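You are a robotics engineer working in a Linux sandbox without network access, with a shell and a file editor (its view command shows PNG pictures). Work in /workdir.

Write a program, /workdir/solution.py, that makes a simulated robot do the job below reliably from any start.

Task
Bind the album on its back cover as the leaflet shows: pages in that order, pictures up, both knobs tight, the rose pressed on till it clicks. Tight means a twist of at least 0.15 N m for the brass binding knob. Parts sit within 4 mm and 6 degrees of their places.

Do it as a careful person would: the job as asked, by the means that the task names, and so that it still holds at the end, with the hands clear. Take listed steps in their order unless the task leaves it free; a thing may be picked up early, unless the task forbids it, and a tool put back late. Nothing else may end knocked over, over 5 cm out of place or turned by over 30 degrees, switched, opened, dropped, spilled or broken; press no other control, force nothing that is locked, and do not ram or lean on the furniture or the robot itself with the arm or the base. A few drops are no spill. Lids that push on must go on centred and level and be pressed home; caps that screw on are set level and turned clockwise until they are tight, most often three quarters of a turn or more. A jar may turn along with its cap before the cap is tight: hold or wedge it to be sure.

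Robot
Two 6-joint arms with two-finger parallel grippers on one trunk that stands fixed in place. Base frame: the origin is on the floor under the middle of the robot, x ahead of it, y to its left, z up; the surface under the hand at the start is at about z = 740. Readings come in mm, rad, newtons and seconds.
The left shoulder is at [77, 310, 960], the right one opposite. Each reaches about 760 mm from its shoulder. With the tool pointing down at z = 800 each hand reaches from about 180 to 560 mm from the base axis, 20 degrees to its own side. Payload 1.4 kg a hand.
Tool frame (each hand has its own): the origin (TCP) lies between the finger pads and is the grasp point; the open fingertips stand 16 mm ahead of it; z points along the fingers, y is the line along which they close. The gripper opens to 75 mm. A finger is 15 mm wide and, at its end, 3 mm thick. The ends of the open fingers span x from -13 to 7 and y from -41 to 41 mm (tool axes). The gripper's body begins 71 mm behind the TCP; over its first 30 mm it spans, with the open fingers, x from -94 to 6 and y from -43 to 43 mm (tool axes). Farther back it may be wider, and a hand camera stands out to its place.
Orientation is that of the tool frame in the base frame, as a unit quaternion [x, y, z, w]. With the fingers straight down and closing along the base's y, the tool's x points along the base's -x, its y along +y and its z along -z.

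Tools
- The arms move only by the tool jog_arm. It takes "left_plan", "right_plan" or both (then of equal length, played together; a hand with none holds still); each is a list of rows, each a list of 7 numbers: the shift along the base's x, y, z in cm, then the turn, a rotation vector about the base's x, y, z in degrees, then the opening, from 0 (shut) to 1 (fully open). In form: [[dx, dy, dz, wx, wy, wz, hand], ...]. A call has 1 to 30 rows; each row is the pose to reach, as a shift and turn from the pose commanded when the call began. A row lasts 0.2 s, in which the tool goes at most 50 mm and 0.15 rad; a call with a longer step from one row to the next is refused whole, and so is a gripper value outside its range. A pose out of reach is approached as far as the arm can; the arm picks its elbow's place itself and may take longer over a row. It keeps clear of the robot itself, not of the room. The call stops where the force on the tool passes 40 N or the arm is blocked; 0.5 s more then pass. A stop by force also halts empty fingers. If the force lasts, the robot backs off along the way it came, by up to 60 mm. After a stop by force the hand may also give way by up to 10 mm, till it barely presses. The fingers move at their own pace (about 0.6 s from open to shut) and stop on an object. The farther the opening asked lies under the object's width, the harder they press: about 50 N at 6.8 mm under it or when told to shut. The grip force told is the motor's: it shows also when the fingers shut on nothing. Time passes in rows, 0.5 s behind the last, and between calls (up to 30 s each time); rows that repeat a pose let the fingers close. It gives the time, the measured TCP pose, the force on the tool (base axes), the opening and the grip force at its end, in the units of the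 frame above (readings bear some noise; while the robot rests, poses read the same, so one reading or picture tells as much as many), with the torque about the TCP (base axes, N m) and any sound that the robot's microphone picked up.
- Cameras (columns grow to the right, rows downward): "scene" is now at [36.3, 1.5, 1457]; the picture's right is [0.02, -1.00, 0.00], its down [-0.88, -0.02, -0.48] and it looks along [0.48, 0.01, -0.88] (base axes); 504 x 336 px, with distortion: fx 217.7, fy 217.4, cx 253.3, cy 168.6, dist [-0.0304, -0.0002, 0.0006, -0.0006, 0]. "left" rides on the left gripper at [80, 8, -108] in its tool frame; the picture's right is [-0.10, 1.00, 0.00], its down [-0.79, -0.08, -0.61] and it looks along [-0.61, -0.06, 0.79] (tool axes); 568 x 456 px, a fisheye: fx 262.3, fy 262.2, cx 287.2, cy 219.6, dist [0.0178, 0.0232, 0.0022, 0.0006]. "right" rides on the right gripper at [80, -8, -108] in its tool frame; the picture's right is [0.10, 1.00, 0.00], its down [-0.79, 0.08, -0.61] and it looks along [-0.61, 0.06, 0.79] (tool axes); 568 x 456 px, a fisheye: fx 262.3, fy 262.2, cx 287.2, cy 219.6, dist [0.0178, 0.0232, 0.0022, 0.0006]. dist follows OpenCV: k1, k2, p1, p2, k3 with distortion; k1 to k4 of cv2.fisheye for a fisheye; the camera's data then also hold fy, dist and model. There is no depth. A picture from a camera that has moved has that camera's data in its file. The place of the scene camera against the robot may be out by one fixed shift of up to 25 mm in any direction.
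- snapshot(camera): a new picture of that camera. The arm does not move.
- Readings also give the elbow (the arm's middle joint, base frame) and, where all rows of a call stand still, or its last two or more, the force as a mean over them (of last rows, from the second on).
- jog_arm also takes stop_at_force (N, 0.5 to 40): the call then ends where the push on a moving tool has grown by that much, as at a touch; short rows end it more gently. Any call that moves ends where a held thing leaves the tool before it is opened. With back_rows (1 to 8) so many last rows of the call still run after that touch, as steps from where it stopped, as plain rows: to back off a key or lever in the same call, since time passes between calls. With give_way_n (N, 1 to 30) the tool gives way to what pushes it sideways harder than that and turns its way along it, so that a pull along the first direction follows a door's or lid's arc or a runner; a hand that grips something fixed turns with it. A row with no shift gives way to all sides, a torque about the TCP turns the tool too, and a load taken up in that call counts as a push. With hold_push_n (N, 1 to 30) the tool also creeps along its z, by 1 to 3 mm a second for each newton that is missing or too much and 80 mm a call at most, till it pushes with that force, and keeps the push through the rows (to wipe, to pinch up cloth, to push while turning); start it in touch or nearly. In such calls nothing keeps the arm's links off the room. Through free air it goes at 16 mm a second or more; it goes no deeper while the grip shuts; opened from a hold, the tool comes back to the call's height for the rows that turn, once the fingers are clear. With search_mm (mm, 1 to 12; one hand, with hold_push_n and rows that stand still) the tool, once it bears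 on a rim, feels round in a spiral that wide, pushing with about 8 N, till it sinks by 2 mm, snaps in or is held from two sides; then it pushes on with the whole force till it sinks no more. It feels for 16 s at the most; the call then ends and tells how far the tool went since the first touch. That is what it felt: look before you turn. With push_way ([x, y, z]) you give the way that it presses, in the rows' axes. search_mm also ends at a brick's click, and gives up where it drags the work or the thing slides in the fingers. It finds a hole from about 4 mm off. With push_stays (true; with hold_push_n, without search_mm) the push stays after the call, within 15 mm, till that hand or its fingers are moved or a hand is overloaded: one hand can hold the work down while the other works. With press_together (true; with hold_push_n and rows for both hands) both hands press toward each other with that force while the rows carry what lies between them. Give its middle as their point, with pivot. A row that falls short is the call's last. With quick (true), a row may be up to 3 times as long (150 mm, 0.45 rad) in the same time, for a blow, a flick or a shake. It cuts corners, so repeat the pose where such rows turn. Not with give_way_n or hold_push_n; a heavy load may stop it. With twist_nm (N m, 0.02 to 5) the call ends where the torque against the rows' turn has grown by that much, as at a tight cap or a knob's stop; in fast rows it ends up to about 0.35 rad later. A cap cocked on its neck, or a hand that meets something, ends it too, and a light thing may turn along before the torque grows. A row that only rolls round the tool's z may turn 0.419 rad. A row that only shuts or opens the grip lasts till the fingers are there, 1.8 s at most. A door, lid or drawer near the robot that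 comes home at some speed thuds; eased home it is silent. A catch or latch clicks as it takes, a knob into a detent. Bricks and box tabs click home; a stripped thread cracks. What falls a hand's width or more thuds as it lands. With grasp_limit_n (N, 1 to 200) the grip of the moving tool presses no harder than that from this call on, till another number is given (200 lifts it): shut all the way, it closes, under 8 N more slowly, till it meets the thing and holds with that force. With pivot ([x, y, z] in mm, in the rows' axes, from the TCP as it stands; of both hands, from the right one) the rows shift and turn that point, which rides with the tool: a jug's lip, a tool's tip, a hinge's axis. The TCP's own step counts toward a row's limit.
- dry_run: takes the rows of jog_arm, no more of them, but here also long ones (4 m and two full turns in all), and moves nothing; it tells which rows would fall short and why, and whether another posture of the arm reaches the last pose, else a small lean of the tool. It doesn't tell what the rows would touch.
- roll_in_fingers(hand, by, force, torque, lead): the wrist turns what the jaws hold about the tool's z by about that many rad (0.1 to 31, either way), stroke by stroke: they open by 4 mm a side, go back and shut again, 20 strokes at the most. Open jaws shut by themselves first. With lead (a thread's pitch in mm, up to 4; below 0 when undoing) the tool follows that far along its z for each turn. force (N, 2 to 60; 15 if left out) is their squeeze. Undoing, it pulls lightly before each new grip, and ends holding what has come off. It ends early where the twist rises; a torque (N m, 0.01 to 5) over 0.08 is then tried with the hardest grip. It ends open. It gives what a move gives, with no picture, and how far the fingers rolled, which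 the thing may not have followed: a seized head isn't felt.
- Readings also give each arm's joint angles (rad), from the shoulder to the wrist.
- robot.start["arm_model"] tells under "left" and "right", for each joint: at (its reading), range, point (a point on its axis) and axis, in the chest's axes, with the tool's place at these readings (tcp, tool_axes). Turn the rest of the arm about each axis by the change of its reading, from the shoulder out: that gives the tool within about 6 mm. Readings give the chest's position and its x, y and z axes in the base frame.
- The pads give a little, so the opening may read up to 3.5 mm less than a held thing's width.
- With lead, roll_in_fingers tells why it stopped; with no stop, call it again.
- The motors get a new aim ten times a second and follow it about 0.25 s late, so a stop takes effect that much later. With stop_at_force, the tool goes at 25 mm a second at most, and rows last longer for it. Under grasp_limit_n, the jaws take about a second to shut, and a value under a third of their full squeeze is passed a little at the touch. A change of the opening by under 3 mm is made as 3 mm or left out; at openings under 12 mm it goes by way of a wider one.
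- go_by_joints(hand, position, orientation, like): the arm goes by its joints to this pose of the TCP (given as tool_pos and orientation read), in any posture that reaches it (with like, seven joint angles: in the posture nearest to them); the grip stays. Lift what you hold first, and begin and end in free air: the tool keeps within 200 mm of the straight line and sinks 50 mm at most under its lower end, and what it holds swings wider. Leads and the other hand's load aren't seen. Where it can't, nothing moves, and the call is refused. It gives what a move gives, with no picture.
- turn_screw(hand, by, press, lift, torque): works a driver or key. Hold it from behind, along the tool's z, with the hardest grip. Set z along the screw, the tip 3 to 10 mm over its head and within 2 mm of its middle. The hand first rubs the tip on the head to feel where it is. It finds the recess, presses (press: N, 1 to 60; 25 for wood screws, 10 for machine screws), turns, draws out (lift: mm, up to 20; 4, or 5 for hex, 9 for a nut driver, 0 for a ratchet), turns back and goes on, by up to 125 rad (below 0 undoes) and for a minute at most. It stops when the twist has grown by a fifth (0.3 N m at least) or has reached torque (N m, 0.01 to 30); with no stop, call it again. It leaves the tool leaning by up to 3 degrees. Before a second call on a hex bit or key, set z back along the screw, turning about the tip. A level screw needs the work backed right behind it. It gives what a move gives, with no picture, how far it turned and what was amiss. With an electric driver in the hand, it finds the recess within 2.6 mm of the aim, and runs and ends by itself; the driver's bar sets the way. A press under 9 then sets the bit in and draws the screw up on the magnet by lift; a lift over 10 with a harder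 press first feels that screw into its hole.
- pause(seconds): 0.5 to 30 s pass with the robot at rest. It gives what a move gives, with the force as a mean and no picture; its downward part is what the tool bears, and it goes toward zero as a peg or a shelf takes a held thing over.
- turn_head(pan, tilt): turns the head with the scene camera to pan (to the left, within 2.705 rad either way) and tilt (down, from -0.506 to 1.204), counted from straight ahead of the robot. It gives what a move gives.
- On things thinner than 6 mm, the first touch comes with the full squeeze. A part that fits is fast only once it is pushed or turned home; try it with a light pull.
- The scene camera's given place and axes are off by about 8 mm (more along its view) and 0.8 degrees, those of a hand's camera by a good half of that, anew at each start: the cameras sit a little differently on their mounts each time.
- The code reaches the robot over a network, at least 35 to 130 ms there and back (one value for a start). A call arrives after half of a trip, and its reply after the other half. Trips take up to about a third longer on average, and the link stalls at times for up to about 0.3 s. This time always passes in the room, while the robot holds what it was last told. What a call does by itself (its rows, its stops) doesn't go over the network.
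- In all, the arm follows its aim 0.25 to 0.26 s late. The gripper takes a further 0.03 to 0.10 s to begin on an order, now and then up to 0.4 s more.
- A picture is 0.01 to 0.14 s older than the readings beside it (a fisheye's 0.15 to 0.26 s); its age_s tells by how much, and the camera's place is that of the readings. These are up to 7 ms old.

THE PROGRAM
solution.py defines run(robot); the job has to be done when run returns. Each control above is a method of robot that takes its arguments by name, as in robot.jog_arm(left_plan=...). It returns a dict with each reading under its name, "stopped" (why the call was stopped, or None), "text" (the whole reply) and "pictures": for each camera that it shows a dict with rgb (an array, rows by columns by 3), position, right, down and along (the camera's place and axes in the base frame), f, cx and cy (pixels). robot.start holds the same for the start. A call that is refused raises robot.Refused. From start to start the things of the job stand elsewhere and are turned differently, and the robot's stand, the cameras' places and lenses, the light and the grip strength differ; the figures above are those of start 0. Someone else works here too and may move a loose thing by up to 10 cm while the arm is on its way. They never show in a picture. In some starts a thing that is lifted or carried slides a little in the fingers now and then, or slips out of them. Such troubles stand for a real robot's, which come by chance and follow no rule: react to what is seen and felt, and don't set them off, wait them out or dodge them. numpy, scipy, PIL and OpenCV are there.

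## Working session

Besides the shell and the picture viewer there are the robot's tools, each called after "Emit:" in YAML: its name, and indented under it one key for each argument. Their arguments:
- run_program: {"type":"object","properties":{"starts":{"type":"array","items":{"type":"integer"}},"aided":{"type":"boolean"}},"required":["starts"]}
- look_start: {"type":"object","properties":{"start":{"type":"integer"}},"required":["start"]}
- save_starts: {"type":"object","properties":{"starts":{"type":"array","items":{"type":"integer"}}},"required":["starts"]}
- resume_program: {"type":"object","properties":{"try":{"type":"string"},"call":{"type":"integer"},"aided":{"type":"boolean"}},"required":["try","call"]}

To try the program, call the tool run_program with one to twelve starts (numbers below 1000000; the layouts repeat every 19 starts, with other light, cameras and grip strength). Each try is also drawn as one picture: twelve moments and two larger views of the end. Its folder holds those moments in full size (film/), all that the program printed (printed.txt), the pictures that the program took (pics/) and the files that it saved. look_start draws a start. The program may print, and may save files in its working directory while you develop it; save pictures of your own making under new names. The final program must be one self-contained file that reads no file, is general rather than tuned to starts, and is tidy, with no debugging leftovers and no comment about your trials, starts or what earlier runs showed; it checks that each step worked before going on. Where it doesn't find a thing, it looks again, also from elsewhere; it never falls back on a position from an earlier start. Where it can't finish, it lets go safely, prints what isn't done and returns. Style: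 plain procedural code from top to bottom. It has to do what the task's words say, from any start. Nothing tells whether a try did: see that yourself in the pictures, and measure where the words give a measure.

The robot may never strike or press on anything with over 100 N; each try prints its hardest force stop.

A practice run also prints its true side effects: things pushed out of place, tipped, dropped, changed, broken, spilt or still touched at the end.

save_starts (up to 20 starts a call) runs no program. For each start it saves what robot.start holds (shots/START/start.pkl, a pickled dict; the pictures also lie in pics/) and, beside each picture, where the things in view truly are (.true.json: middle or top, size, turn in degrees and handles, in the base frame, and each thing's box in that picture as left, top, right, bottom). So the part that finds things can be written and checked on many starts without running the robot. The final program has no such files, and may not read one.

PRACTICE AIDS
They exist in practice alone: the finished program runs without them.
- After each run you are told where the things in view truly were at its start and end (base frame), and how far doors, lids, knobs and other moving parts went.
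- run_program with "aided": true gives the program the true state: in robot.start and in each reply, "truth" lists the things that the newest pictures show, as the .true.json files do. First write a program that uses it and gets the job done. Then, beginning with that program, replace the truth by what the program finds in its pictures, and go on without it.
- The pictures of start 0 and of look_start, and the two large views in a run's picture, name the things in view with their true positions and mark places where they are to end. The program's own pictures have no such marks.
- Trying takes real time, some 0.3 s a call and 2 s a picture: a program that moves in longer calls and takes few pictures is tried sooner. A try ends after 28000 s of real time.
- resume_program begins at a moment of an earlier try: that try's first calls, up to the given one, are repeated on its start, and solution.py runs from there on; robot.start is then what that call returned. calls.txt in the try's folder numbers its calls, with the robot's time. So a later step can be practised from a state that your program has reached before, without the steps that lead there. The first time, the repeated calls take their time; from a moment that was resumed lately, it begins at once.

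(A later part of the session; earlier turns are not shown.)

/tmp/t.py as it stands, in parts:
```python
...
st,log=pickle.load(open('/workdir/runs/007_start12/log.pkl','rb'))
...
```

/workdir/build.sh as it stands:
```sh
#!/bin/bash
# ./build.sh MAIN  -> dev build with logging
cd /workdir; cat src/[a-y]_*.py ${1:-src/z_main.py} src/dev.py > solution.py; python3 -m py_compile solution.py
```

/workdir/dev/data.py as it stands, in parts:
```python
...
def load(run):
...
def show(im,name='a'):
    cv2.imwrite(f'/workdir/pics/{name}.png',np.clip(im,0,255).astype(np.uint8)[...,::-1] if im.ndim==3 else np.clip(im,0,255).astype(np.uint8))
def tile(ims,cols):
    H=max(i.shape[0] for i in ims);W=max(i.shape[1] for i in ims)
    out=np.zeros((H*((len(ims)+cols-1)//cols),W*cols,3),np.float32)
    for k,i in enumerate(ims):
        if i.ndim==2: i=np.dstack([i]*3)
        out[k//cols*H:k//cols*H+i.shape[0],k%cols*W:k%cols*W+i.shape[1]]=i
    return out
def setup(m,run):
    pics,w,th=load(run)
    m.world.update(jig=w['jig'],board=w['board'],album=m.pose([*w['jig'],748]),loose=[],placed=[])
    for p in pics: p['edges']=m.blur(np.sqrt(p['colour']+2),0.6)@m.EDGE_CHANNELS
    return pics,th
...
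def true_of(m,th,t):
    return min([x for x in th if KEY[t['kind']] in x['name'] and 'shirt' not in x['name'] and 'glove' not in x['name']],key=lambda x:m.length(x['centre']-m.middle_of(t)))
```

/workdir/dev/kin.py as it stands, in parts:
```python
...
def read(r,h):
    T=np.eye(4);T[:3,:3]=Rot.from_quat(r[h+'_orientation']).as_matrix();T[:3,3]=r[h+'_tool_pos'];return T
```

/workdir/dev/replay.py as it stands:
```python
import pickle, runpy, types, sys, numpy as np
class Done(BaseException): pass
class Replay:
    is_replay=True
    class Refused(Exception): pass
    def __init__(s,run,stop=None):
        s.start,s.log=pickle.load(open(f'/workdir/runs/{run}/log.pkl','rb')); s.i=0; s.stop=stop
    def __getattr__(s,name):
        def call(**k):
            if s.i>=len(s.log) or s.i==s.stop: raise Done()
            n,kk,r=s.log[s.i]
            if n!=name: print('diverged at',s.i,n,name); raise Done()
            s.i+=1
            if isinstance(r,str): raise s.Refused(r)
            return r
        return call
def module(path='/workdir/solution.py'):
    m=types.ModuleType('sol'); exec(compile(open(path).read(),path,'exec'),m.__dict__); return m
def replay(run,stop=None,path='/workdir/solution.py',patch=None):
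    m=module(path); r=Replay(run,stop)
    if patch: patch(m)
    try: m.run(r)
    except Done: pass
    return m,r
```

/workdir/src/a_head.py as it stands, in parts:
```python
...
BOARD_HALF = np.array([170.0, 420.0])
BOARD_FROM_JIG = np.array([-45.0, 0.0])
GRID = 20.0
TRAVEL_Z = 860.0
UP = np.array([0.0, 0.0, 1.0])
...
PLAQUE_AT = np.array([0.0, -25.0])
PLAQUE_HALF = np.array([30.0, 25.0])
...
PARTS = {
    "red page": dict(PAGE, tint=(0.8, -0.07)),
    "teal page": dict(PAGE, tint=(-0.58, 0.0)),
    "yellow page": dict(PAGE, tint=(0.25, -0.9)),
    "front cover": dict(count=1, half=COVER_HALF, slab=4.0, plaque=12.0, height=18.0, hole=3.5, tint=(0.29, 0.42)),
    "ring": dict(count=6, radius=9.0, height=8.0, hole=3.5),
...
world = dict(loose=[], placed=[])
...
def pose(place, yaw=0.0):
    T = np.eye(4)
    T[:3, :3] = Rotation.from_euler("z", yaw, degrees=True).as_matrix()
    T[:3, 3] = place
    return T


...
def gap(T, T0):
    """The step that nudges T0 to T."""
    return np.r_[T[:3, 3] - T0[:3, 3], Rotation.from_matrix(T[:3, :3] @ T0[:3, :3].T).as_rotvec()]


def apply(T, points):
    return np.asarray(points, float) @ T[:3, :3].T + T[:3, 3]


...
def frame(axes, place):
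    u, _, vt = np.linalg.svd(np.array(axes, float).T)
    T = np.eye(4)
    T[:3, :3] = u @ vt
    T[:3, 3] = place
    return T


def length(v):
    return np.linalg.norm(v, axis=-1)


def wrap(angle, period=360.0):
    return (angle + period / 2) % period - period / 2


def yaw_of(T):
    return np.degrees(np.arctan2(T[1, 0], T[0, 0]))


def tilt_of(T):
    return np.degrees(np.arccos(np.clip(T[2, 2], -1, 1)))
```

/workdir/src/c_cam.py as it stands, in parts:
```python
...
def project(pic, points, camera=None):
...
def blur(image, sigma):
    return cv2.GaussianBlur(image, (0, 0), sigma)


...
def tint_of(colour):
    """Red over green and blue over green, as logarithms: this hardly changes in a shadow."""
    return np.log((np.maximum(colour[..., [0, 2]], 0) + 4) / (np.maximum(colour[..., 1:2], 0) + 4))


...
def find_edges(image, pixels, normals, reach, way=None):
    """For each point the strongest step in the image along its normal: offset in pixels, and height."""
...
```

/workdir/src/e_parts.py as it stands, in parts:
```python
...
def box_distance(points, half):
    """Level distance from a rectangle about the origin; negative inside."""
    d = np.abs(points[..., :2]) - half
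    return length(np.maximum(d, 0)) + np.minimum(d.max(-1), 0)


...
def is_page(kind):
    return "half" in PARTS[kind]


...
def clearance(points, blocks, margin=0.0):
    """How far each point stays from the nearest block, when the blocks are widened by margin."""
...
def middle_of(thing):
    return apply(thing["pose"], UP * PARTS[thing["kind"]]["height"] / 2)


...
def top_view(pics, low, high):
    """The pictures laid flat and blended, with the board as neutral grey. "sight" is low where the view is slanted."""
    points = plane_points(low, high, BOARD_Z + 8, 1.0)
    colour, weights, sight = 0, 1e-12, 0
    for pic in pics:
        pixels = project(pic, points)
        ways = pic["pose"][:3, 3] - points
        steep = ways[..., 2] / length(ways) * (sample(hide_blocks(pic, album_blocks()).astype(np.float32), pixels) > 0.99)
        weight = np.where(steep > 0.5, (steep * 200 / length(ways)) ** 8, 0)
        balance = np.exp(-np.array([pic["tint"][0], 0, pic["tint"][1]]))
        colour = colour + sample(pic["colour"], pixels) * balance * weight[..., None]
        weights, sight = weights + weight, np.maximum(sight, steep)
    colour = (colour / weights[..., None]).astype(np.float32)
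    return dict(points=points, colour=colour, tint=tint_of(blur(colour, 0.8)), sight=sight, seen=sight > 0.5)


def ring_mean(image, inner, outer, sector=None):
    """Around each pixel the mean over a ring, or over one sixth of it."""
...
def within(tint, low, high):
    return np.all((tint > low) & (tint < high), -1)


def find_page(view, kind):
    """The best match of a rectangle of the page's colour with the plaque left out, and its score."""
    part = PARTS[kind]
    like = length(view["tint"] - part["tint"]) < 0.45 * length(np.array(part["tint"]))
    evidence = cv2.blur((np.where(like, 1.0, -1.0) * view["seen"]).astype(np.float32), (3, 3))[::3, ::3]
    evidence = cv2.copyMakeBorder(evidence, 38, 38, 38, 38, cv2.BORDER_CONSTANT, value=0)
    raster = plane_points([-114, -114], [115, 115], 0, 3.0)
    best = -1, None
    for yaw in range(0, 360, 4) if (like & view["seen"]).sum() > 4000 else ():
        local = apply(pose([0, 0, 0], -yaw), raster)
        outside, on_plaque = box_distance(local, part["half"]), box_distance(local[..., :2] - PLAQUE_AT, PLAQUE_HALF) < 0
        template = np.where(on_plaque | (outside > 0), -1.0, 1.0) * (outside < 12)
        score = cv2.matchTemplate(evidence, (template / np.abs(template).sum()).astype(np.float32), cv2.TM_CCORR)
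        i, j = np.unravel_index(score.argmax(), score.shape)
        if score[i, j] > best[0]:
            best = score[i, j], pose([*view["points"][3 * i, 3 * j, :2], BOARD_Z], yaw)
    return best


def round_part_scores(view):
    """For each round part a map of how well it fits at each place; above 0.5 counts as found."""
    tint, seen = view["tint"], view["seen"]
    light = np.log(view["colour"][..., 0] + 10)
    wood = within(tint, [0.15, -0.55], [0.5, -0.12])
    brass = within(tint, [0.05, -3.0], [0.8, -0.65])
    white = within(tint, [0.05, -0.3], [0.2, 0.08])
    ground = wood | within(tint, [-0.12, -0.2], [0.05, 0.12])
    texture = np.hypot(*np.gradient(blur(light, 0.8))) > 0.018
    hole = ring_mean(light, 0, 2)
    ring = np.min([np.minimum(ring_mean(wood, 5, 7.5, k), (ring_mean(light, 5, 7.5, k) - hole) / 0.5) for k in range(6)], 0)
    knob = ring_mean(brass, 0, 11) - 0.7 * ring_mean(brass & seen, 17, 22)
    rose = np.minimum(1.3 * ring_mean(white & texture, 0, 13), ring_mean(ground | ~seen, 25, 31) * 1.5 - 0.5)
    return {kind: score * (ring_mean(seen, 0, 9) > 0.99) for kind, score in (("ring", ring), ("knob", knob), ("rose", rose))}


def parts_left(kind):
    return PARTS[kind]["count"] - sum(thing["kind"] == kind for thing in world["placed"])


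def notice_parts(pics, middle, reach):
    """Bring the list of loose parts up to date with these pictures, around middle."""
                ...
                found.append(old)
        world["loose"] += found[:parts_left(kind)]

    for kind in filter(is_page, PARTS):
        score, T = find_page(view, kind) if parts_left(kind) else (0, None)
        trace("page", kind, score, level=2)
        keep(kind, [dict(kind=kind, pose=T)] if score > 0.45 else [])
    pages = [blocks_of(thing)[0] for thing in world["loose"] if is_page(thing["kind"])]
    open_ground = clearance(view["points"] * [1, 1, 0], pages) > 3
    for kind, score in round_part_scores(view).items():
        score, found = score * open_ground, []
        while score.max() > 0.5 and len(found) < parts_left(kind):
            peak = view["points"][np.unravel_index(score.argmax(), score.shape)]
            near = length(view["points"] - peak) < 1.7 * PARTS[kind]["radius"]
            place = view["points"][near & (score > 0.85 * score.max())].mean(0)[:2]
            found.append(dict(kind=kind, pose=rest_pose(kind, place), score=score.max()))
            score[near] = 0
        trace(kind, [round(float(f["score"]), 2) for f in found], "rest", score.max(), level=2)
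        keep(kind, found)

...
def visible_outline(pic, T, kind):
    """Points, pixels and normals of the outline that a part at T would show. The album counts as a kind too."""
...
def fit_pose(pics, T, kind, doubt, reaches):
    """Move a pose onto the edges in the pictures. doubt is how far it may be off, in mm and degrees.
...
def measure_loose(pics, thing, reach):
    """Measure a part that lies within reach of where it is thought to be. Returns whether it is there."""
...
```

View /workdir/pics/a.png

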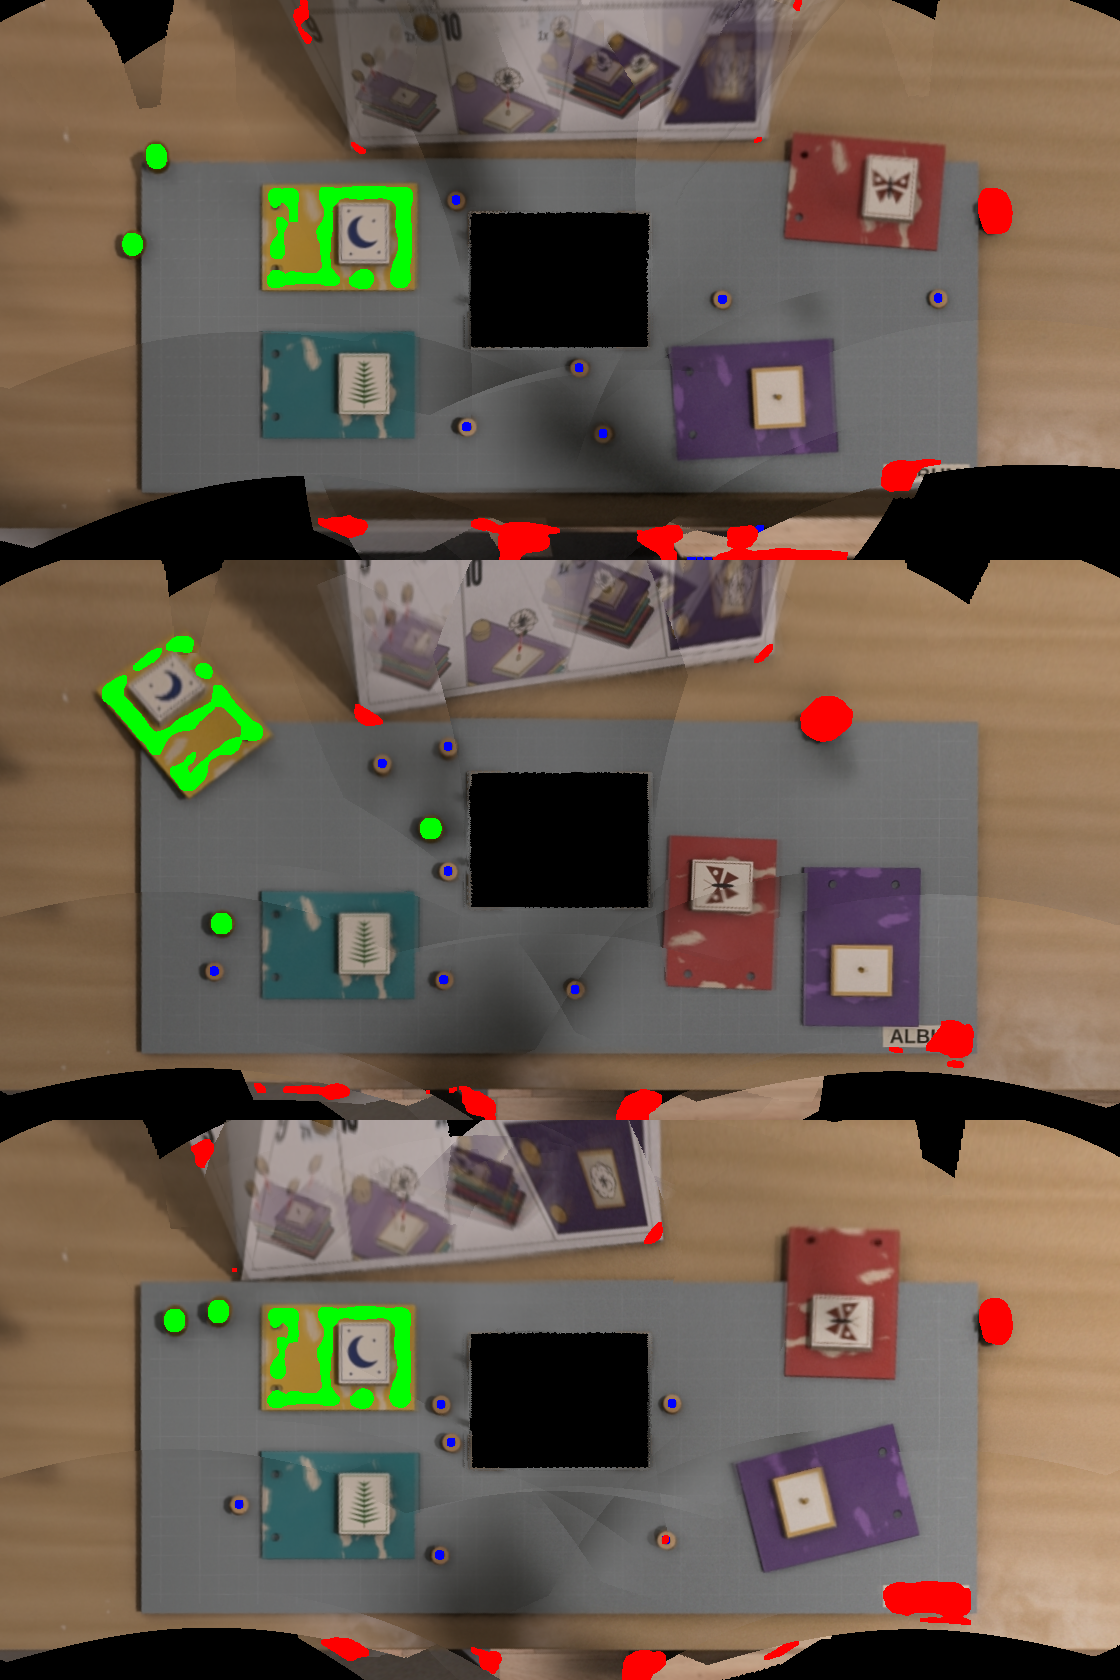

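```bash
cd /workdir && python3 - <<'E'
s=open('src/e_parts.py').read()
s=s.replace('''    return dict(points=points, colour=colour, tint=tint_of(blur(colour, 0.8)), sight=sight, seen=sight > 0.5)''','''    sight = sight * (points[..., 0] > world["board"][0] - BOARD_HALF[0] - 25)
    return dict(points=points, colour=colour, tint=tint_of(blur(colour, 0.8)), sight=sight, seen=sight > 0.5)''')
s=s.replace('''        outside, on_plaque = box_distance(local, part["half"]), box_distance(local[..., :2] - PLAQUE_AT, PLAQUE_HALF) < 0
        template = np.where(on_plaque | (outside > 0), -1.0, 1.0) * (outside < 12)
''','''        outside = box_distance(local, part["half"])
        inside = np.minimum(-outside, box_distance(local[..., :2] - PLAQUE_AT, PLAQUE_HALF))
        template = np.tanh(inside / 3) * np.clip((15 - outside) / 6, 0, 1)
''')
a=s.index('def round_part_scores'); b=s.index('def parts_left')
s=s[:a]+'''def round_part_scores(view, pages):
    """For each round part a map of how well it fits at each place; above 0.55 counts as found."""
    tint, points = view["tint"], view["points"]
    seen = view["seen"] & (clearance(points * [1, 1, 0], pages) > 2)
    light = np.log(view["colour"][..., 0] + 10)
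    label = box_distance(points[..., :2] - world["board"] - LABEL_AT, LABEL_HALF) < 6
    wood = within(tint, [0.15, -0.55], [0.5, -0.12])
    brass = within(tint, [0.05, -3.0], [0.8, -0.65]) & seen
    petals = within(tint, [0.05, -0.3], [0.2, 0.08]) & (np.hypot(*np.gradient(blur(light, 0.8))) > 0.018) & seen & ~label
    ground = within(tint, [-0.15, -0.25], [0.05, 0.12]) | within(tint, [0.17, -3.0], [0.8, -0.15]) | label | ~seen
    hole = ring_mean(light, 0, 2)
    ring = [np.minimum(ring_mean(wood, 5, 7.5, k), (ring_mean(light, 5, 7.5, k) - hole) / 0.5) for k in range(6)]
    rose = [1.3 * ring_mean(petals, 0, 13)] + [1.4 * ring_mean(ground, 27, 35, k) for k in range(6)]
    scores = dict(ring=np.min(ring, 0), knob=ring_mean(brass, 0, 11) - 0.7 * ring_mean(brass, 17, 22), rose=np.min(rose, 0))
    return {kind: score * (ring_mean(seen, 0, 8) > 0.99) for kind, score in scores.items()}


'''+s[b:]
s=s.replace('''    open_ground = clearance(view["points"] * [1, 1, 0], pages) > 3
    for kind, score in round_part_scores(view).items():
        score, found = score * open_ground, []
        while score.max() > 0.5 and''','''    for kind, score in round_part_scores(view, pages).items():
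        found = []
        while score.max() > 0.55 and''')
open('src/e_parts.py','w').write(s)
s=open('src/a_head.py').read()
s=s.replace('''GRID = 20.0
''','''LABEL_AT, LABEL_HALF = np.array([-152.0, -368.0]), np.array([11.0, 44.0])
GRID = 20.0
''')
open('src/a_head.py','w').write(s)
E
./build.sh dev/main_settle.py; cd dev; cat > t18.py <<'E'
from data import *
import time,copy
m=module()
for run in ['007_start5','007_start0','007_start12','007_start18']:
    pics,th=setup(m,run)
    m.VERBOSE=2; tr=m.trace; m.trace=lambda *a,level=1: print(*[round(float(x),2) if isinstance(x,(float,np.floating)) else x for x in a],end=' | ') if a[0] in('ring','knob','rose') else None
    m.notice_parts([p for p in pics if p['pose'][2,3]>960],m.world['jig'],np.array([280,560]))
    print()
    T,sh=m.fit_pose(pics[:3],m.world['album'],'album',[2,2,.05,.05,.05,1],(4,3,2,2)); print('album',m.gap(T,m.world['album'])*[1,1,1,57,57,57],sh)
    T,sh=m.fit_pose(pics[:14],m.world['album'],'album',[2,2,1,.05,.05,1],(4,3,2,2)); print('album all',m.gap(T,m.world['album'])*[1,1,1,57,57,57],sh)
    for t in m.world['loose']:
        x=true_of(m,th,t)
        near=[p for p in pics if p['pose'][2,3]<960 and m.length(p['pose'][:2,3]-x['centre'][:2])<150 and m.length(p['pose'][:3,3]+p['pose'][:3,2]*170-x['centre'])<90]
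        for ps in ([near] if t['kind']=='rose' else [[p] for p in near[:2]]):
            u=copy.deepcopy(t); m.trace=lambda *a,level=1: st.update(a=a) if a[0]=='measured' else print('    ',*a); st={}
            ok=m.measure_loose(ps,u,6)
            print('  ',t['kind'],ok,round(st['a'][-1],2),(m.middle_of(u)-x['centre']).round(1),round(m.wrap(m.yaw_of(u['pose'])-x['yaw']-90),1) if m.is_page(t['kind']) else '','tilt',round(m.tilt_of(u['pose']),1),x['tilt'])
    m.trace=tr
E
python3 t18.py
```

```text
ring [1.0, 1.0, 1.0, 1.0, 1.0, 1.0] rest 0.4 | knob [1.0, 0.94] rest 0.07 | rose [1.2] rest 0.43 | 
album [ 0.05  0.38 -0.03  0.01  0.01 -0.19] 0.9002375296912114
album all [ 0.23  0.21 -0.93 -0.    0.02 -0.  ] 0.9269578313253012
   red page True 0.88 [0.2 0.1 0.4] 0.2 tilt 0.1 0
   yellow page True 0.96 [0.3 0.  0.3] 0.0 tilt 0.3 0
   front cover True 0.98 [ 0.4  0.2 -0.9] 0.1 tilt 0.2 0
   ring True 0.92 [ 0.   0.1 -0. ]  tilt 0.0 0
   ring True 0.9 [-0.  0. -0.]  tilt 0.0 0
   knob True 0.56 [-0.5  1.1 -0. ]  tilt 0.0 0
   knob True 0.69 [-0.1  0.9 -0.1]  tilt 26.0 27
   knob True 0.77 [0.2 0.7 0.2]  tilt 28.0 27
     rose [ 463.04 -340.45  765.22] [0. 0. 0.] 133.89906977828736 133.89906977828736 [array([17.67, 20.69]), array([18.47, 19.99]), array([24.86, 29.16])]
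   rose False 0.0 [ 0.5 -1.7 -2. ]  tilt 0.0 45
ring [1.0, 1.0, 1.0, 1.0, 1.0, 1.0] rest 0.11 | knob [1.0, 1.0] rest 0.08 | rose [1.22] rest 0.45 | 
album [ 0.03  0.41 -0.03 -0.    0.02  0.02] 0.8274231678486997
album all [ 0.27  0.05 -0.92  0.02  0.06  0.07] 0.8955114054451803
   red page True 0.98 [ 0.3  0.3 -0. ] -0.3 tilt 0.2 0
   yellow page True 0.92 [ 0.9  0.  -0.5] -0.0 tilt 4.7 5
   yellow page True 0.9 [ 0.9  0.3 -0.1] -0.2 tilt 4.2 5
   front cover True 1.0 [ 0.3  0.3 -0.5] -0.5 tilt 0.2 0
   ring True 0.98 [ 0.1  0.1 -0. ]  tilt 0.0 0
   ring True 0.94 [ 0.3 -0.  -0. ]  tilt 0.0 0
   ring True 0.89 [ 0.2 -0.1 -0. ]  tilt 0.0 0
   ring True 0.79 [-0.2  0.2 -0. ]  tilt 0.0 0
   knob True 0.56 [-1.1  1.2 -0. ]  tilt 0.0 0
   knob False 0.44 [-0.6  0.5  0. ]  tilt 0.0 0
   knob False 0.52 [-0.6  0.5  0. ]  tilt 0.0 0
     rose [ 558.01 -280.09  762.65] [-25.98 -15.     0.  ] 138.5046774628524 150.8922806156534 [array([16.44, 26.62]), array([16.52, 19.42]), array([18.1, 27.6])]
   rose False 0.0 [4.6 0.  0. ]  tilt 0.0 0
ring [1.0, 1.0, 1.0, 1.0, 1.0, 1.0] rest 0.12 | knob [1.0, 0.79] rest 0.06 | rose [1.1] rest 0.61 | 
album [ 0.04  0.41 -0.03  0.01  0.02 -0.19] 0.9097387173396675
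album all [ 0.27  0.35 -0.86 -0.02  0.07 -0.  ] 0.8874425727411945
   red page True 0.91 [0.4 0.2 0.2] -0.1 tilt 0.2 0
   yellow page True 0.94 [0.2 0.1 0.3] -0.0 tilt 0.2 0
   front cover True 1.0 [ 0.2  0.1 -0.3] -0.4 tilt 0.2 0
   ring True 0.98 [ 0.1 -0.  -0. ]  tilt 0.0 0
   ring True 0.94 [-0.   0.1 -0. ]  tilt 0.0 0
   knob False 0.48 [-0.1  0.2  0. ]  tilt 0.0 0
   knob False 0.48 [-5.3 -0.3  1.7]  tilt 41.0 30
     rose [ 512.63 -187.6   757.37] [0. 0. 0.] 49.16311305517123 49.16311305517123 [array([14.54, 19.2 ]), array([17.02, 18.92]), array([18.1 , 19.78])]
   rose False 0.0 [ 0.1 -1.7  0. ]  tilt 0.0 0
ring [1.0, 1.0, 1.0, 1.0, 1.0, 1.0] rest 0.14 | knob [1.0, 1.0] rest 0.06 | rose [1.15] rest 0.52 | 
album [-0.07  0.35 -0.04 -0.    0.05  0.18] 0.830952380952381
album all [ 0.44  0.22 -1.2  -0.02  0.06  0.16] 0.8728984532616005
   red page True 0.92 [ 0.6  0.1 -0.1] 0.2 tilt 0.1 0
   yellow page True 0.92 [0.3 0.  0.4] 0.0 tilt 0.6 0
   front cover True 1.0 [ 0.4  0.1 -0.7] 0.0 tilt 0.2 0
   ring True 0.96 [ 0.2  0.4 -0. ]  tilt 0.0 0
   ring True 0.9 [ 0.1 -0.1 -0. ]  tilt 0.0 0
   knob True 0.56 [-1.4  0.6 -0. ]  tilt 0.0 0
   knob False 0.44 [-1.4  0.3  0. ]  tilt 0.0 0
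   knob False 0.5 [-1.5  0.5  0. ]  tilt 0.0 0
   knob False 0.52 [-1.5  0.5  0. ]  tilt 0.0 0
     rose [ 522.45 -428.    764.88] [30.  0.  0.] 143.02869461094744 154.25307832666698 [array([13.18, 19.5 ]), array([18.18, 19.94]), array([22.31, 30.38])]
   rose False 0.0 [-1.9 -3.1 -2. ]  tilt 0.0 45
```

```bash
cd /workdir/dev && cat >> data.py <<'E'
def overlay(m,p,T,kind,P=None,h=40,z=4,image=None):
    c=m.project(p,T[:3,3]+[0,0,6] if P is None else P); u,v=np.clip(np.round(c).astype(int),h,[567-h,455-h])
    im=cv2.resize((p['colour'] if image is None else image)[v-h:v+h,u-h:u+h],None,fx=z,fy=z,interpolation=cv2.INTER_CUBIC)
    for q in m.visible_outline(p,T,kind)[1]:
        x,y=((q-[u-h,v-h]+0.5)*z-0.5).round().astype(int); cv2.circle(im,(int(x),int(y)),1,(0,255,255),-1)
    return im
E
cat > t20.py <<'E'
from data import *
m=module(); ims=[]
for run in ['007_start5','007_start0','007_start18']:
    pics,th=setup(m,run)
    x=[t for t in th if 'knob' in t['name'] and not t['tilt']][0]
    p=min(pics,key=lambda p:m.length(p['pose'][:3,3]+p['pose'][:3,2]*170-x['centre']))
    T=m.pose(x['centre']-[0,0,6]); ims.append(overlay(m,p,T,'knob',h=32,z=5))
    P=m.apply(m.world['album'],[-32,63,30])
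    p=min([p for p in pics if (lambda u:40<u[0]<520 and 40<u[1]<400 and p['free'][int(u[1]),int(u[0])])(m.project(p,P))],key=lambda p:m.length(p['pose'][:3,3]-P))
    ims.append(overlay(m,p,m.world['album'],'album',P))
    x=[t for t in th if 'rose' in t['name']][0]
    ps=sorted(pics,key=lambda p:m.length(p['pose'][:3,3]+p['pose'][:3,2]*170-x['centre']))
    for p in ps[:2]:
        white=m.within(m.tint_of(m.blur(p['colour'],0.8))-p['tint'],[0.05,-0.35],[0.2,0.1])
        ims.append(overlay(m,p,m.pose(x['centre']-[0,0,10]),'rose',x['centre'],h=53,z=3,image=p['colour']*np.where(white[...,None],[1,1,1.0],[.5,.5,1.0]).astype(np.float32)))
show(tile(ims,4))
E
python3 t20.py
```

```text
(no output)
```

View /workdir/pics/a.png

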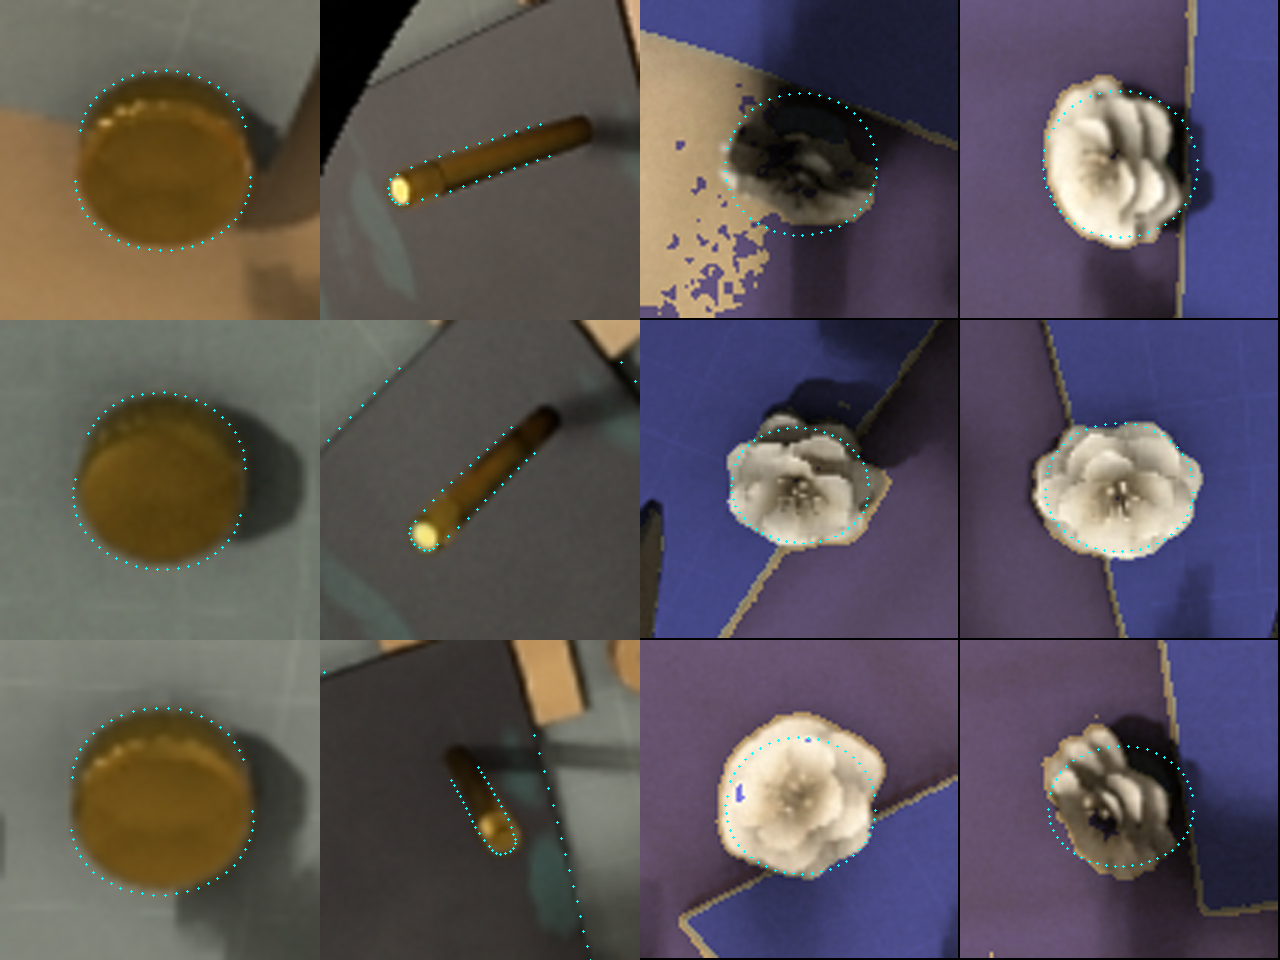

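```bash
cd /workdir
cd dev; cat > t21.py <<'E'
from data import *
m=module(); m.trace=lambda *a,**k:None
D=[]
for run in ['007_start5','007_start0','007_start12','007_start18']:
    pics,th=setup(m,run)
    for x in th:
        if x['tilt'] or not any(k in x['name'] for k in('knob','ring')): continue
        for p in pics:
            if p['pose'][2,3]<960 and m.length(p['pose'][:3,3]+p['pose'][:3,2]*170-x['centre'])<90: D.append((p,x))
for kind,key,vals in (('knob','radius',(11.5,11.8,12,12.2)),('knob','rim',((0,12),(0,11),(1,11),(1,10),(2,11))),('ring','radius',(8.6,8.8,9,9.2)),('ring','hole',(3.1,3.3,3.5,3.7))):
    best=None
    for v in vals:
        m.PARTS[kind][key]=v; R=[]
        for p,x in D:
            if kind not in x['name']: continue
            T0=m.pose(x['centre']-[0,0,m.PARTS[kind]['height']/2])
            T,sh=m.fit_pose([p],T0,kind,[1,1,.02,.02,.02,.02],(2,2,2))
            pts,px,n=m.visible_outline(p,T,kind); o,h=m.find_edges(p['edges'],px,n,2)
            e=(T-T0)[:2,3]; d=T0[:2,3]-p['pose'][:2,3]; d/=m.length(d)
            R.append([sh,np.mean(np.abs(o)),e@d,m.length(e)])
        r=np.mean(R,0); print(kind,key,v,r,len(R))
        if best is None or r[1]<best[0]: best=(r[1],v)
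    m.PARTS[kind][key]=best[1]
# leaflet lean from scene picture is done by hand below
E
python3 t21.py; python3 - <<'E'
import pickle,numpy as np,cv2,sys
sys.path.insert(0,'/workdir/dev')
from data import *
m=module()
st,log=pickle.load(open('/workdir/runs/007_start5/log.pkl','rb'))
p=[r for n,k,r in log if n=='snapshot'][0]['pictures']['scene']; p=dict(p); p['pose']=m.frame([p['right'],p['down'],p['along']],p['position'])
im=cv2.resize(p['rgb'],None,fx=2.5,fy=2.5,interpolation=cv2.INTER_CUBIC).astype(np.float32)
off=np.array([22.5,12.5,0])
for lean,c in ((15,(255,0,0)),(25,(0,255,0)),(35,(0,0,255))):
    for y in (-210,210):
        a=np.array([642-96.5,102+y,740.])+off; b=a+[265*np.tan(np.radians(lean)),0,265]
        P=(m.project(p,np.array([a,b]))*2.5).astype(int); cv2.circle(im,tuple(map(int,P[1])),4,c,-1);cv2.circle(im,tuple(map(int,P[0])),4,c,-1)
show(im[:600])
E
```

```text
knob radius 11.5 [ 0.9   0.27 -0.29  0.32] 11
knob radius 11.8 [ 0.86  0.39 -0.34  0.39] 11
knob radius 12 [ 0.8   0.58 -0.38  0.43] 11
knob radius 12.2 [ 0.59  0.82 -0.19  0.55] 11
knob rim (0, 12) [ 0.87  0.45 -0.56  0.59] 11
knob rim (0, 11) [ 0.89  0.29 -0.18  0.24] 11
knob rim (1, 11) [ 0.9   0.29 -0.41  0.42] 11
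knob rim (1, 10) [ 0.85  0.47 -0.01  0.21] 11
knob rim (2, 11) [ 0.88  0.43 -0.56  0.57] 11Traceback (most recent call last):
  File "/workdir/dev/t21.py", line 18, in <module>
    pts,px,n=m.visible_outline(p,T,kind); o,h=m.find_edges(p['edges'],px,n,2)
                                              ~~~~~~~~~~~~^^^^^^^^^^^^^^^^^^^
  File "/workdir/solution.py", line 375, in find_edges
    profile = sample(image, pixels[:, None] + offsets[None, :, None] * normals[:, None], True)
  File "/workdir/solution.py", line 334, in sample
    return cv2.remap(image, pixels[..., 0], pixels[..., 1], cv2.INTER_CUBIC if smooth else cv2.INTER_LINEAR)
           ~~~~~~~~~^^^^^^^^^^^^^^^^^^^^^^^^^^^^^^^^^^^^^^^^^^^^^^^^^^^^^^^^^^^^^^^^^^^^^^^^^^^^^^^^^^^^^^^^
cv2.error: OpenCV(4.12.0) /io/opencv/modules/imgproc/src/imgwarp.cpp:1703: error: (-215:Assertion failed) !_map1.empty() in function 'remap'
```

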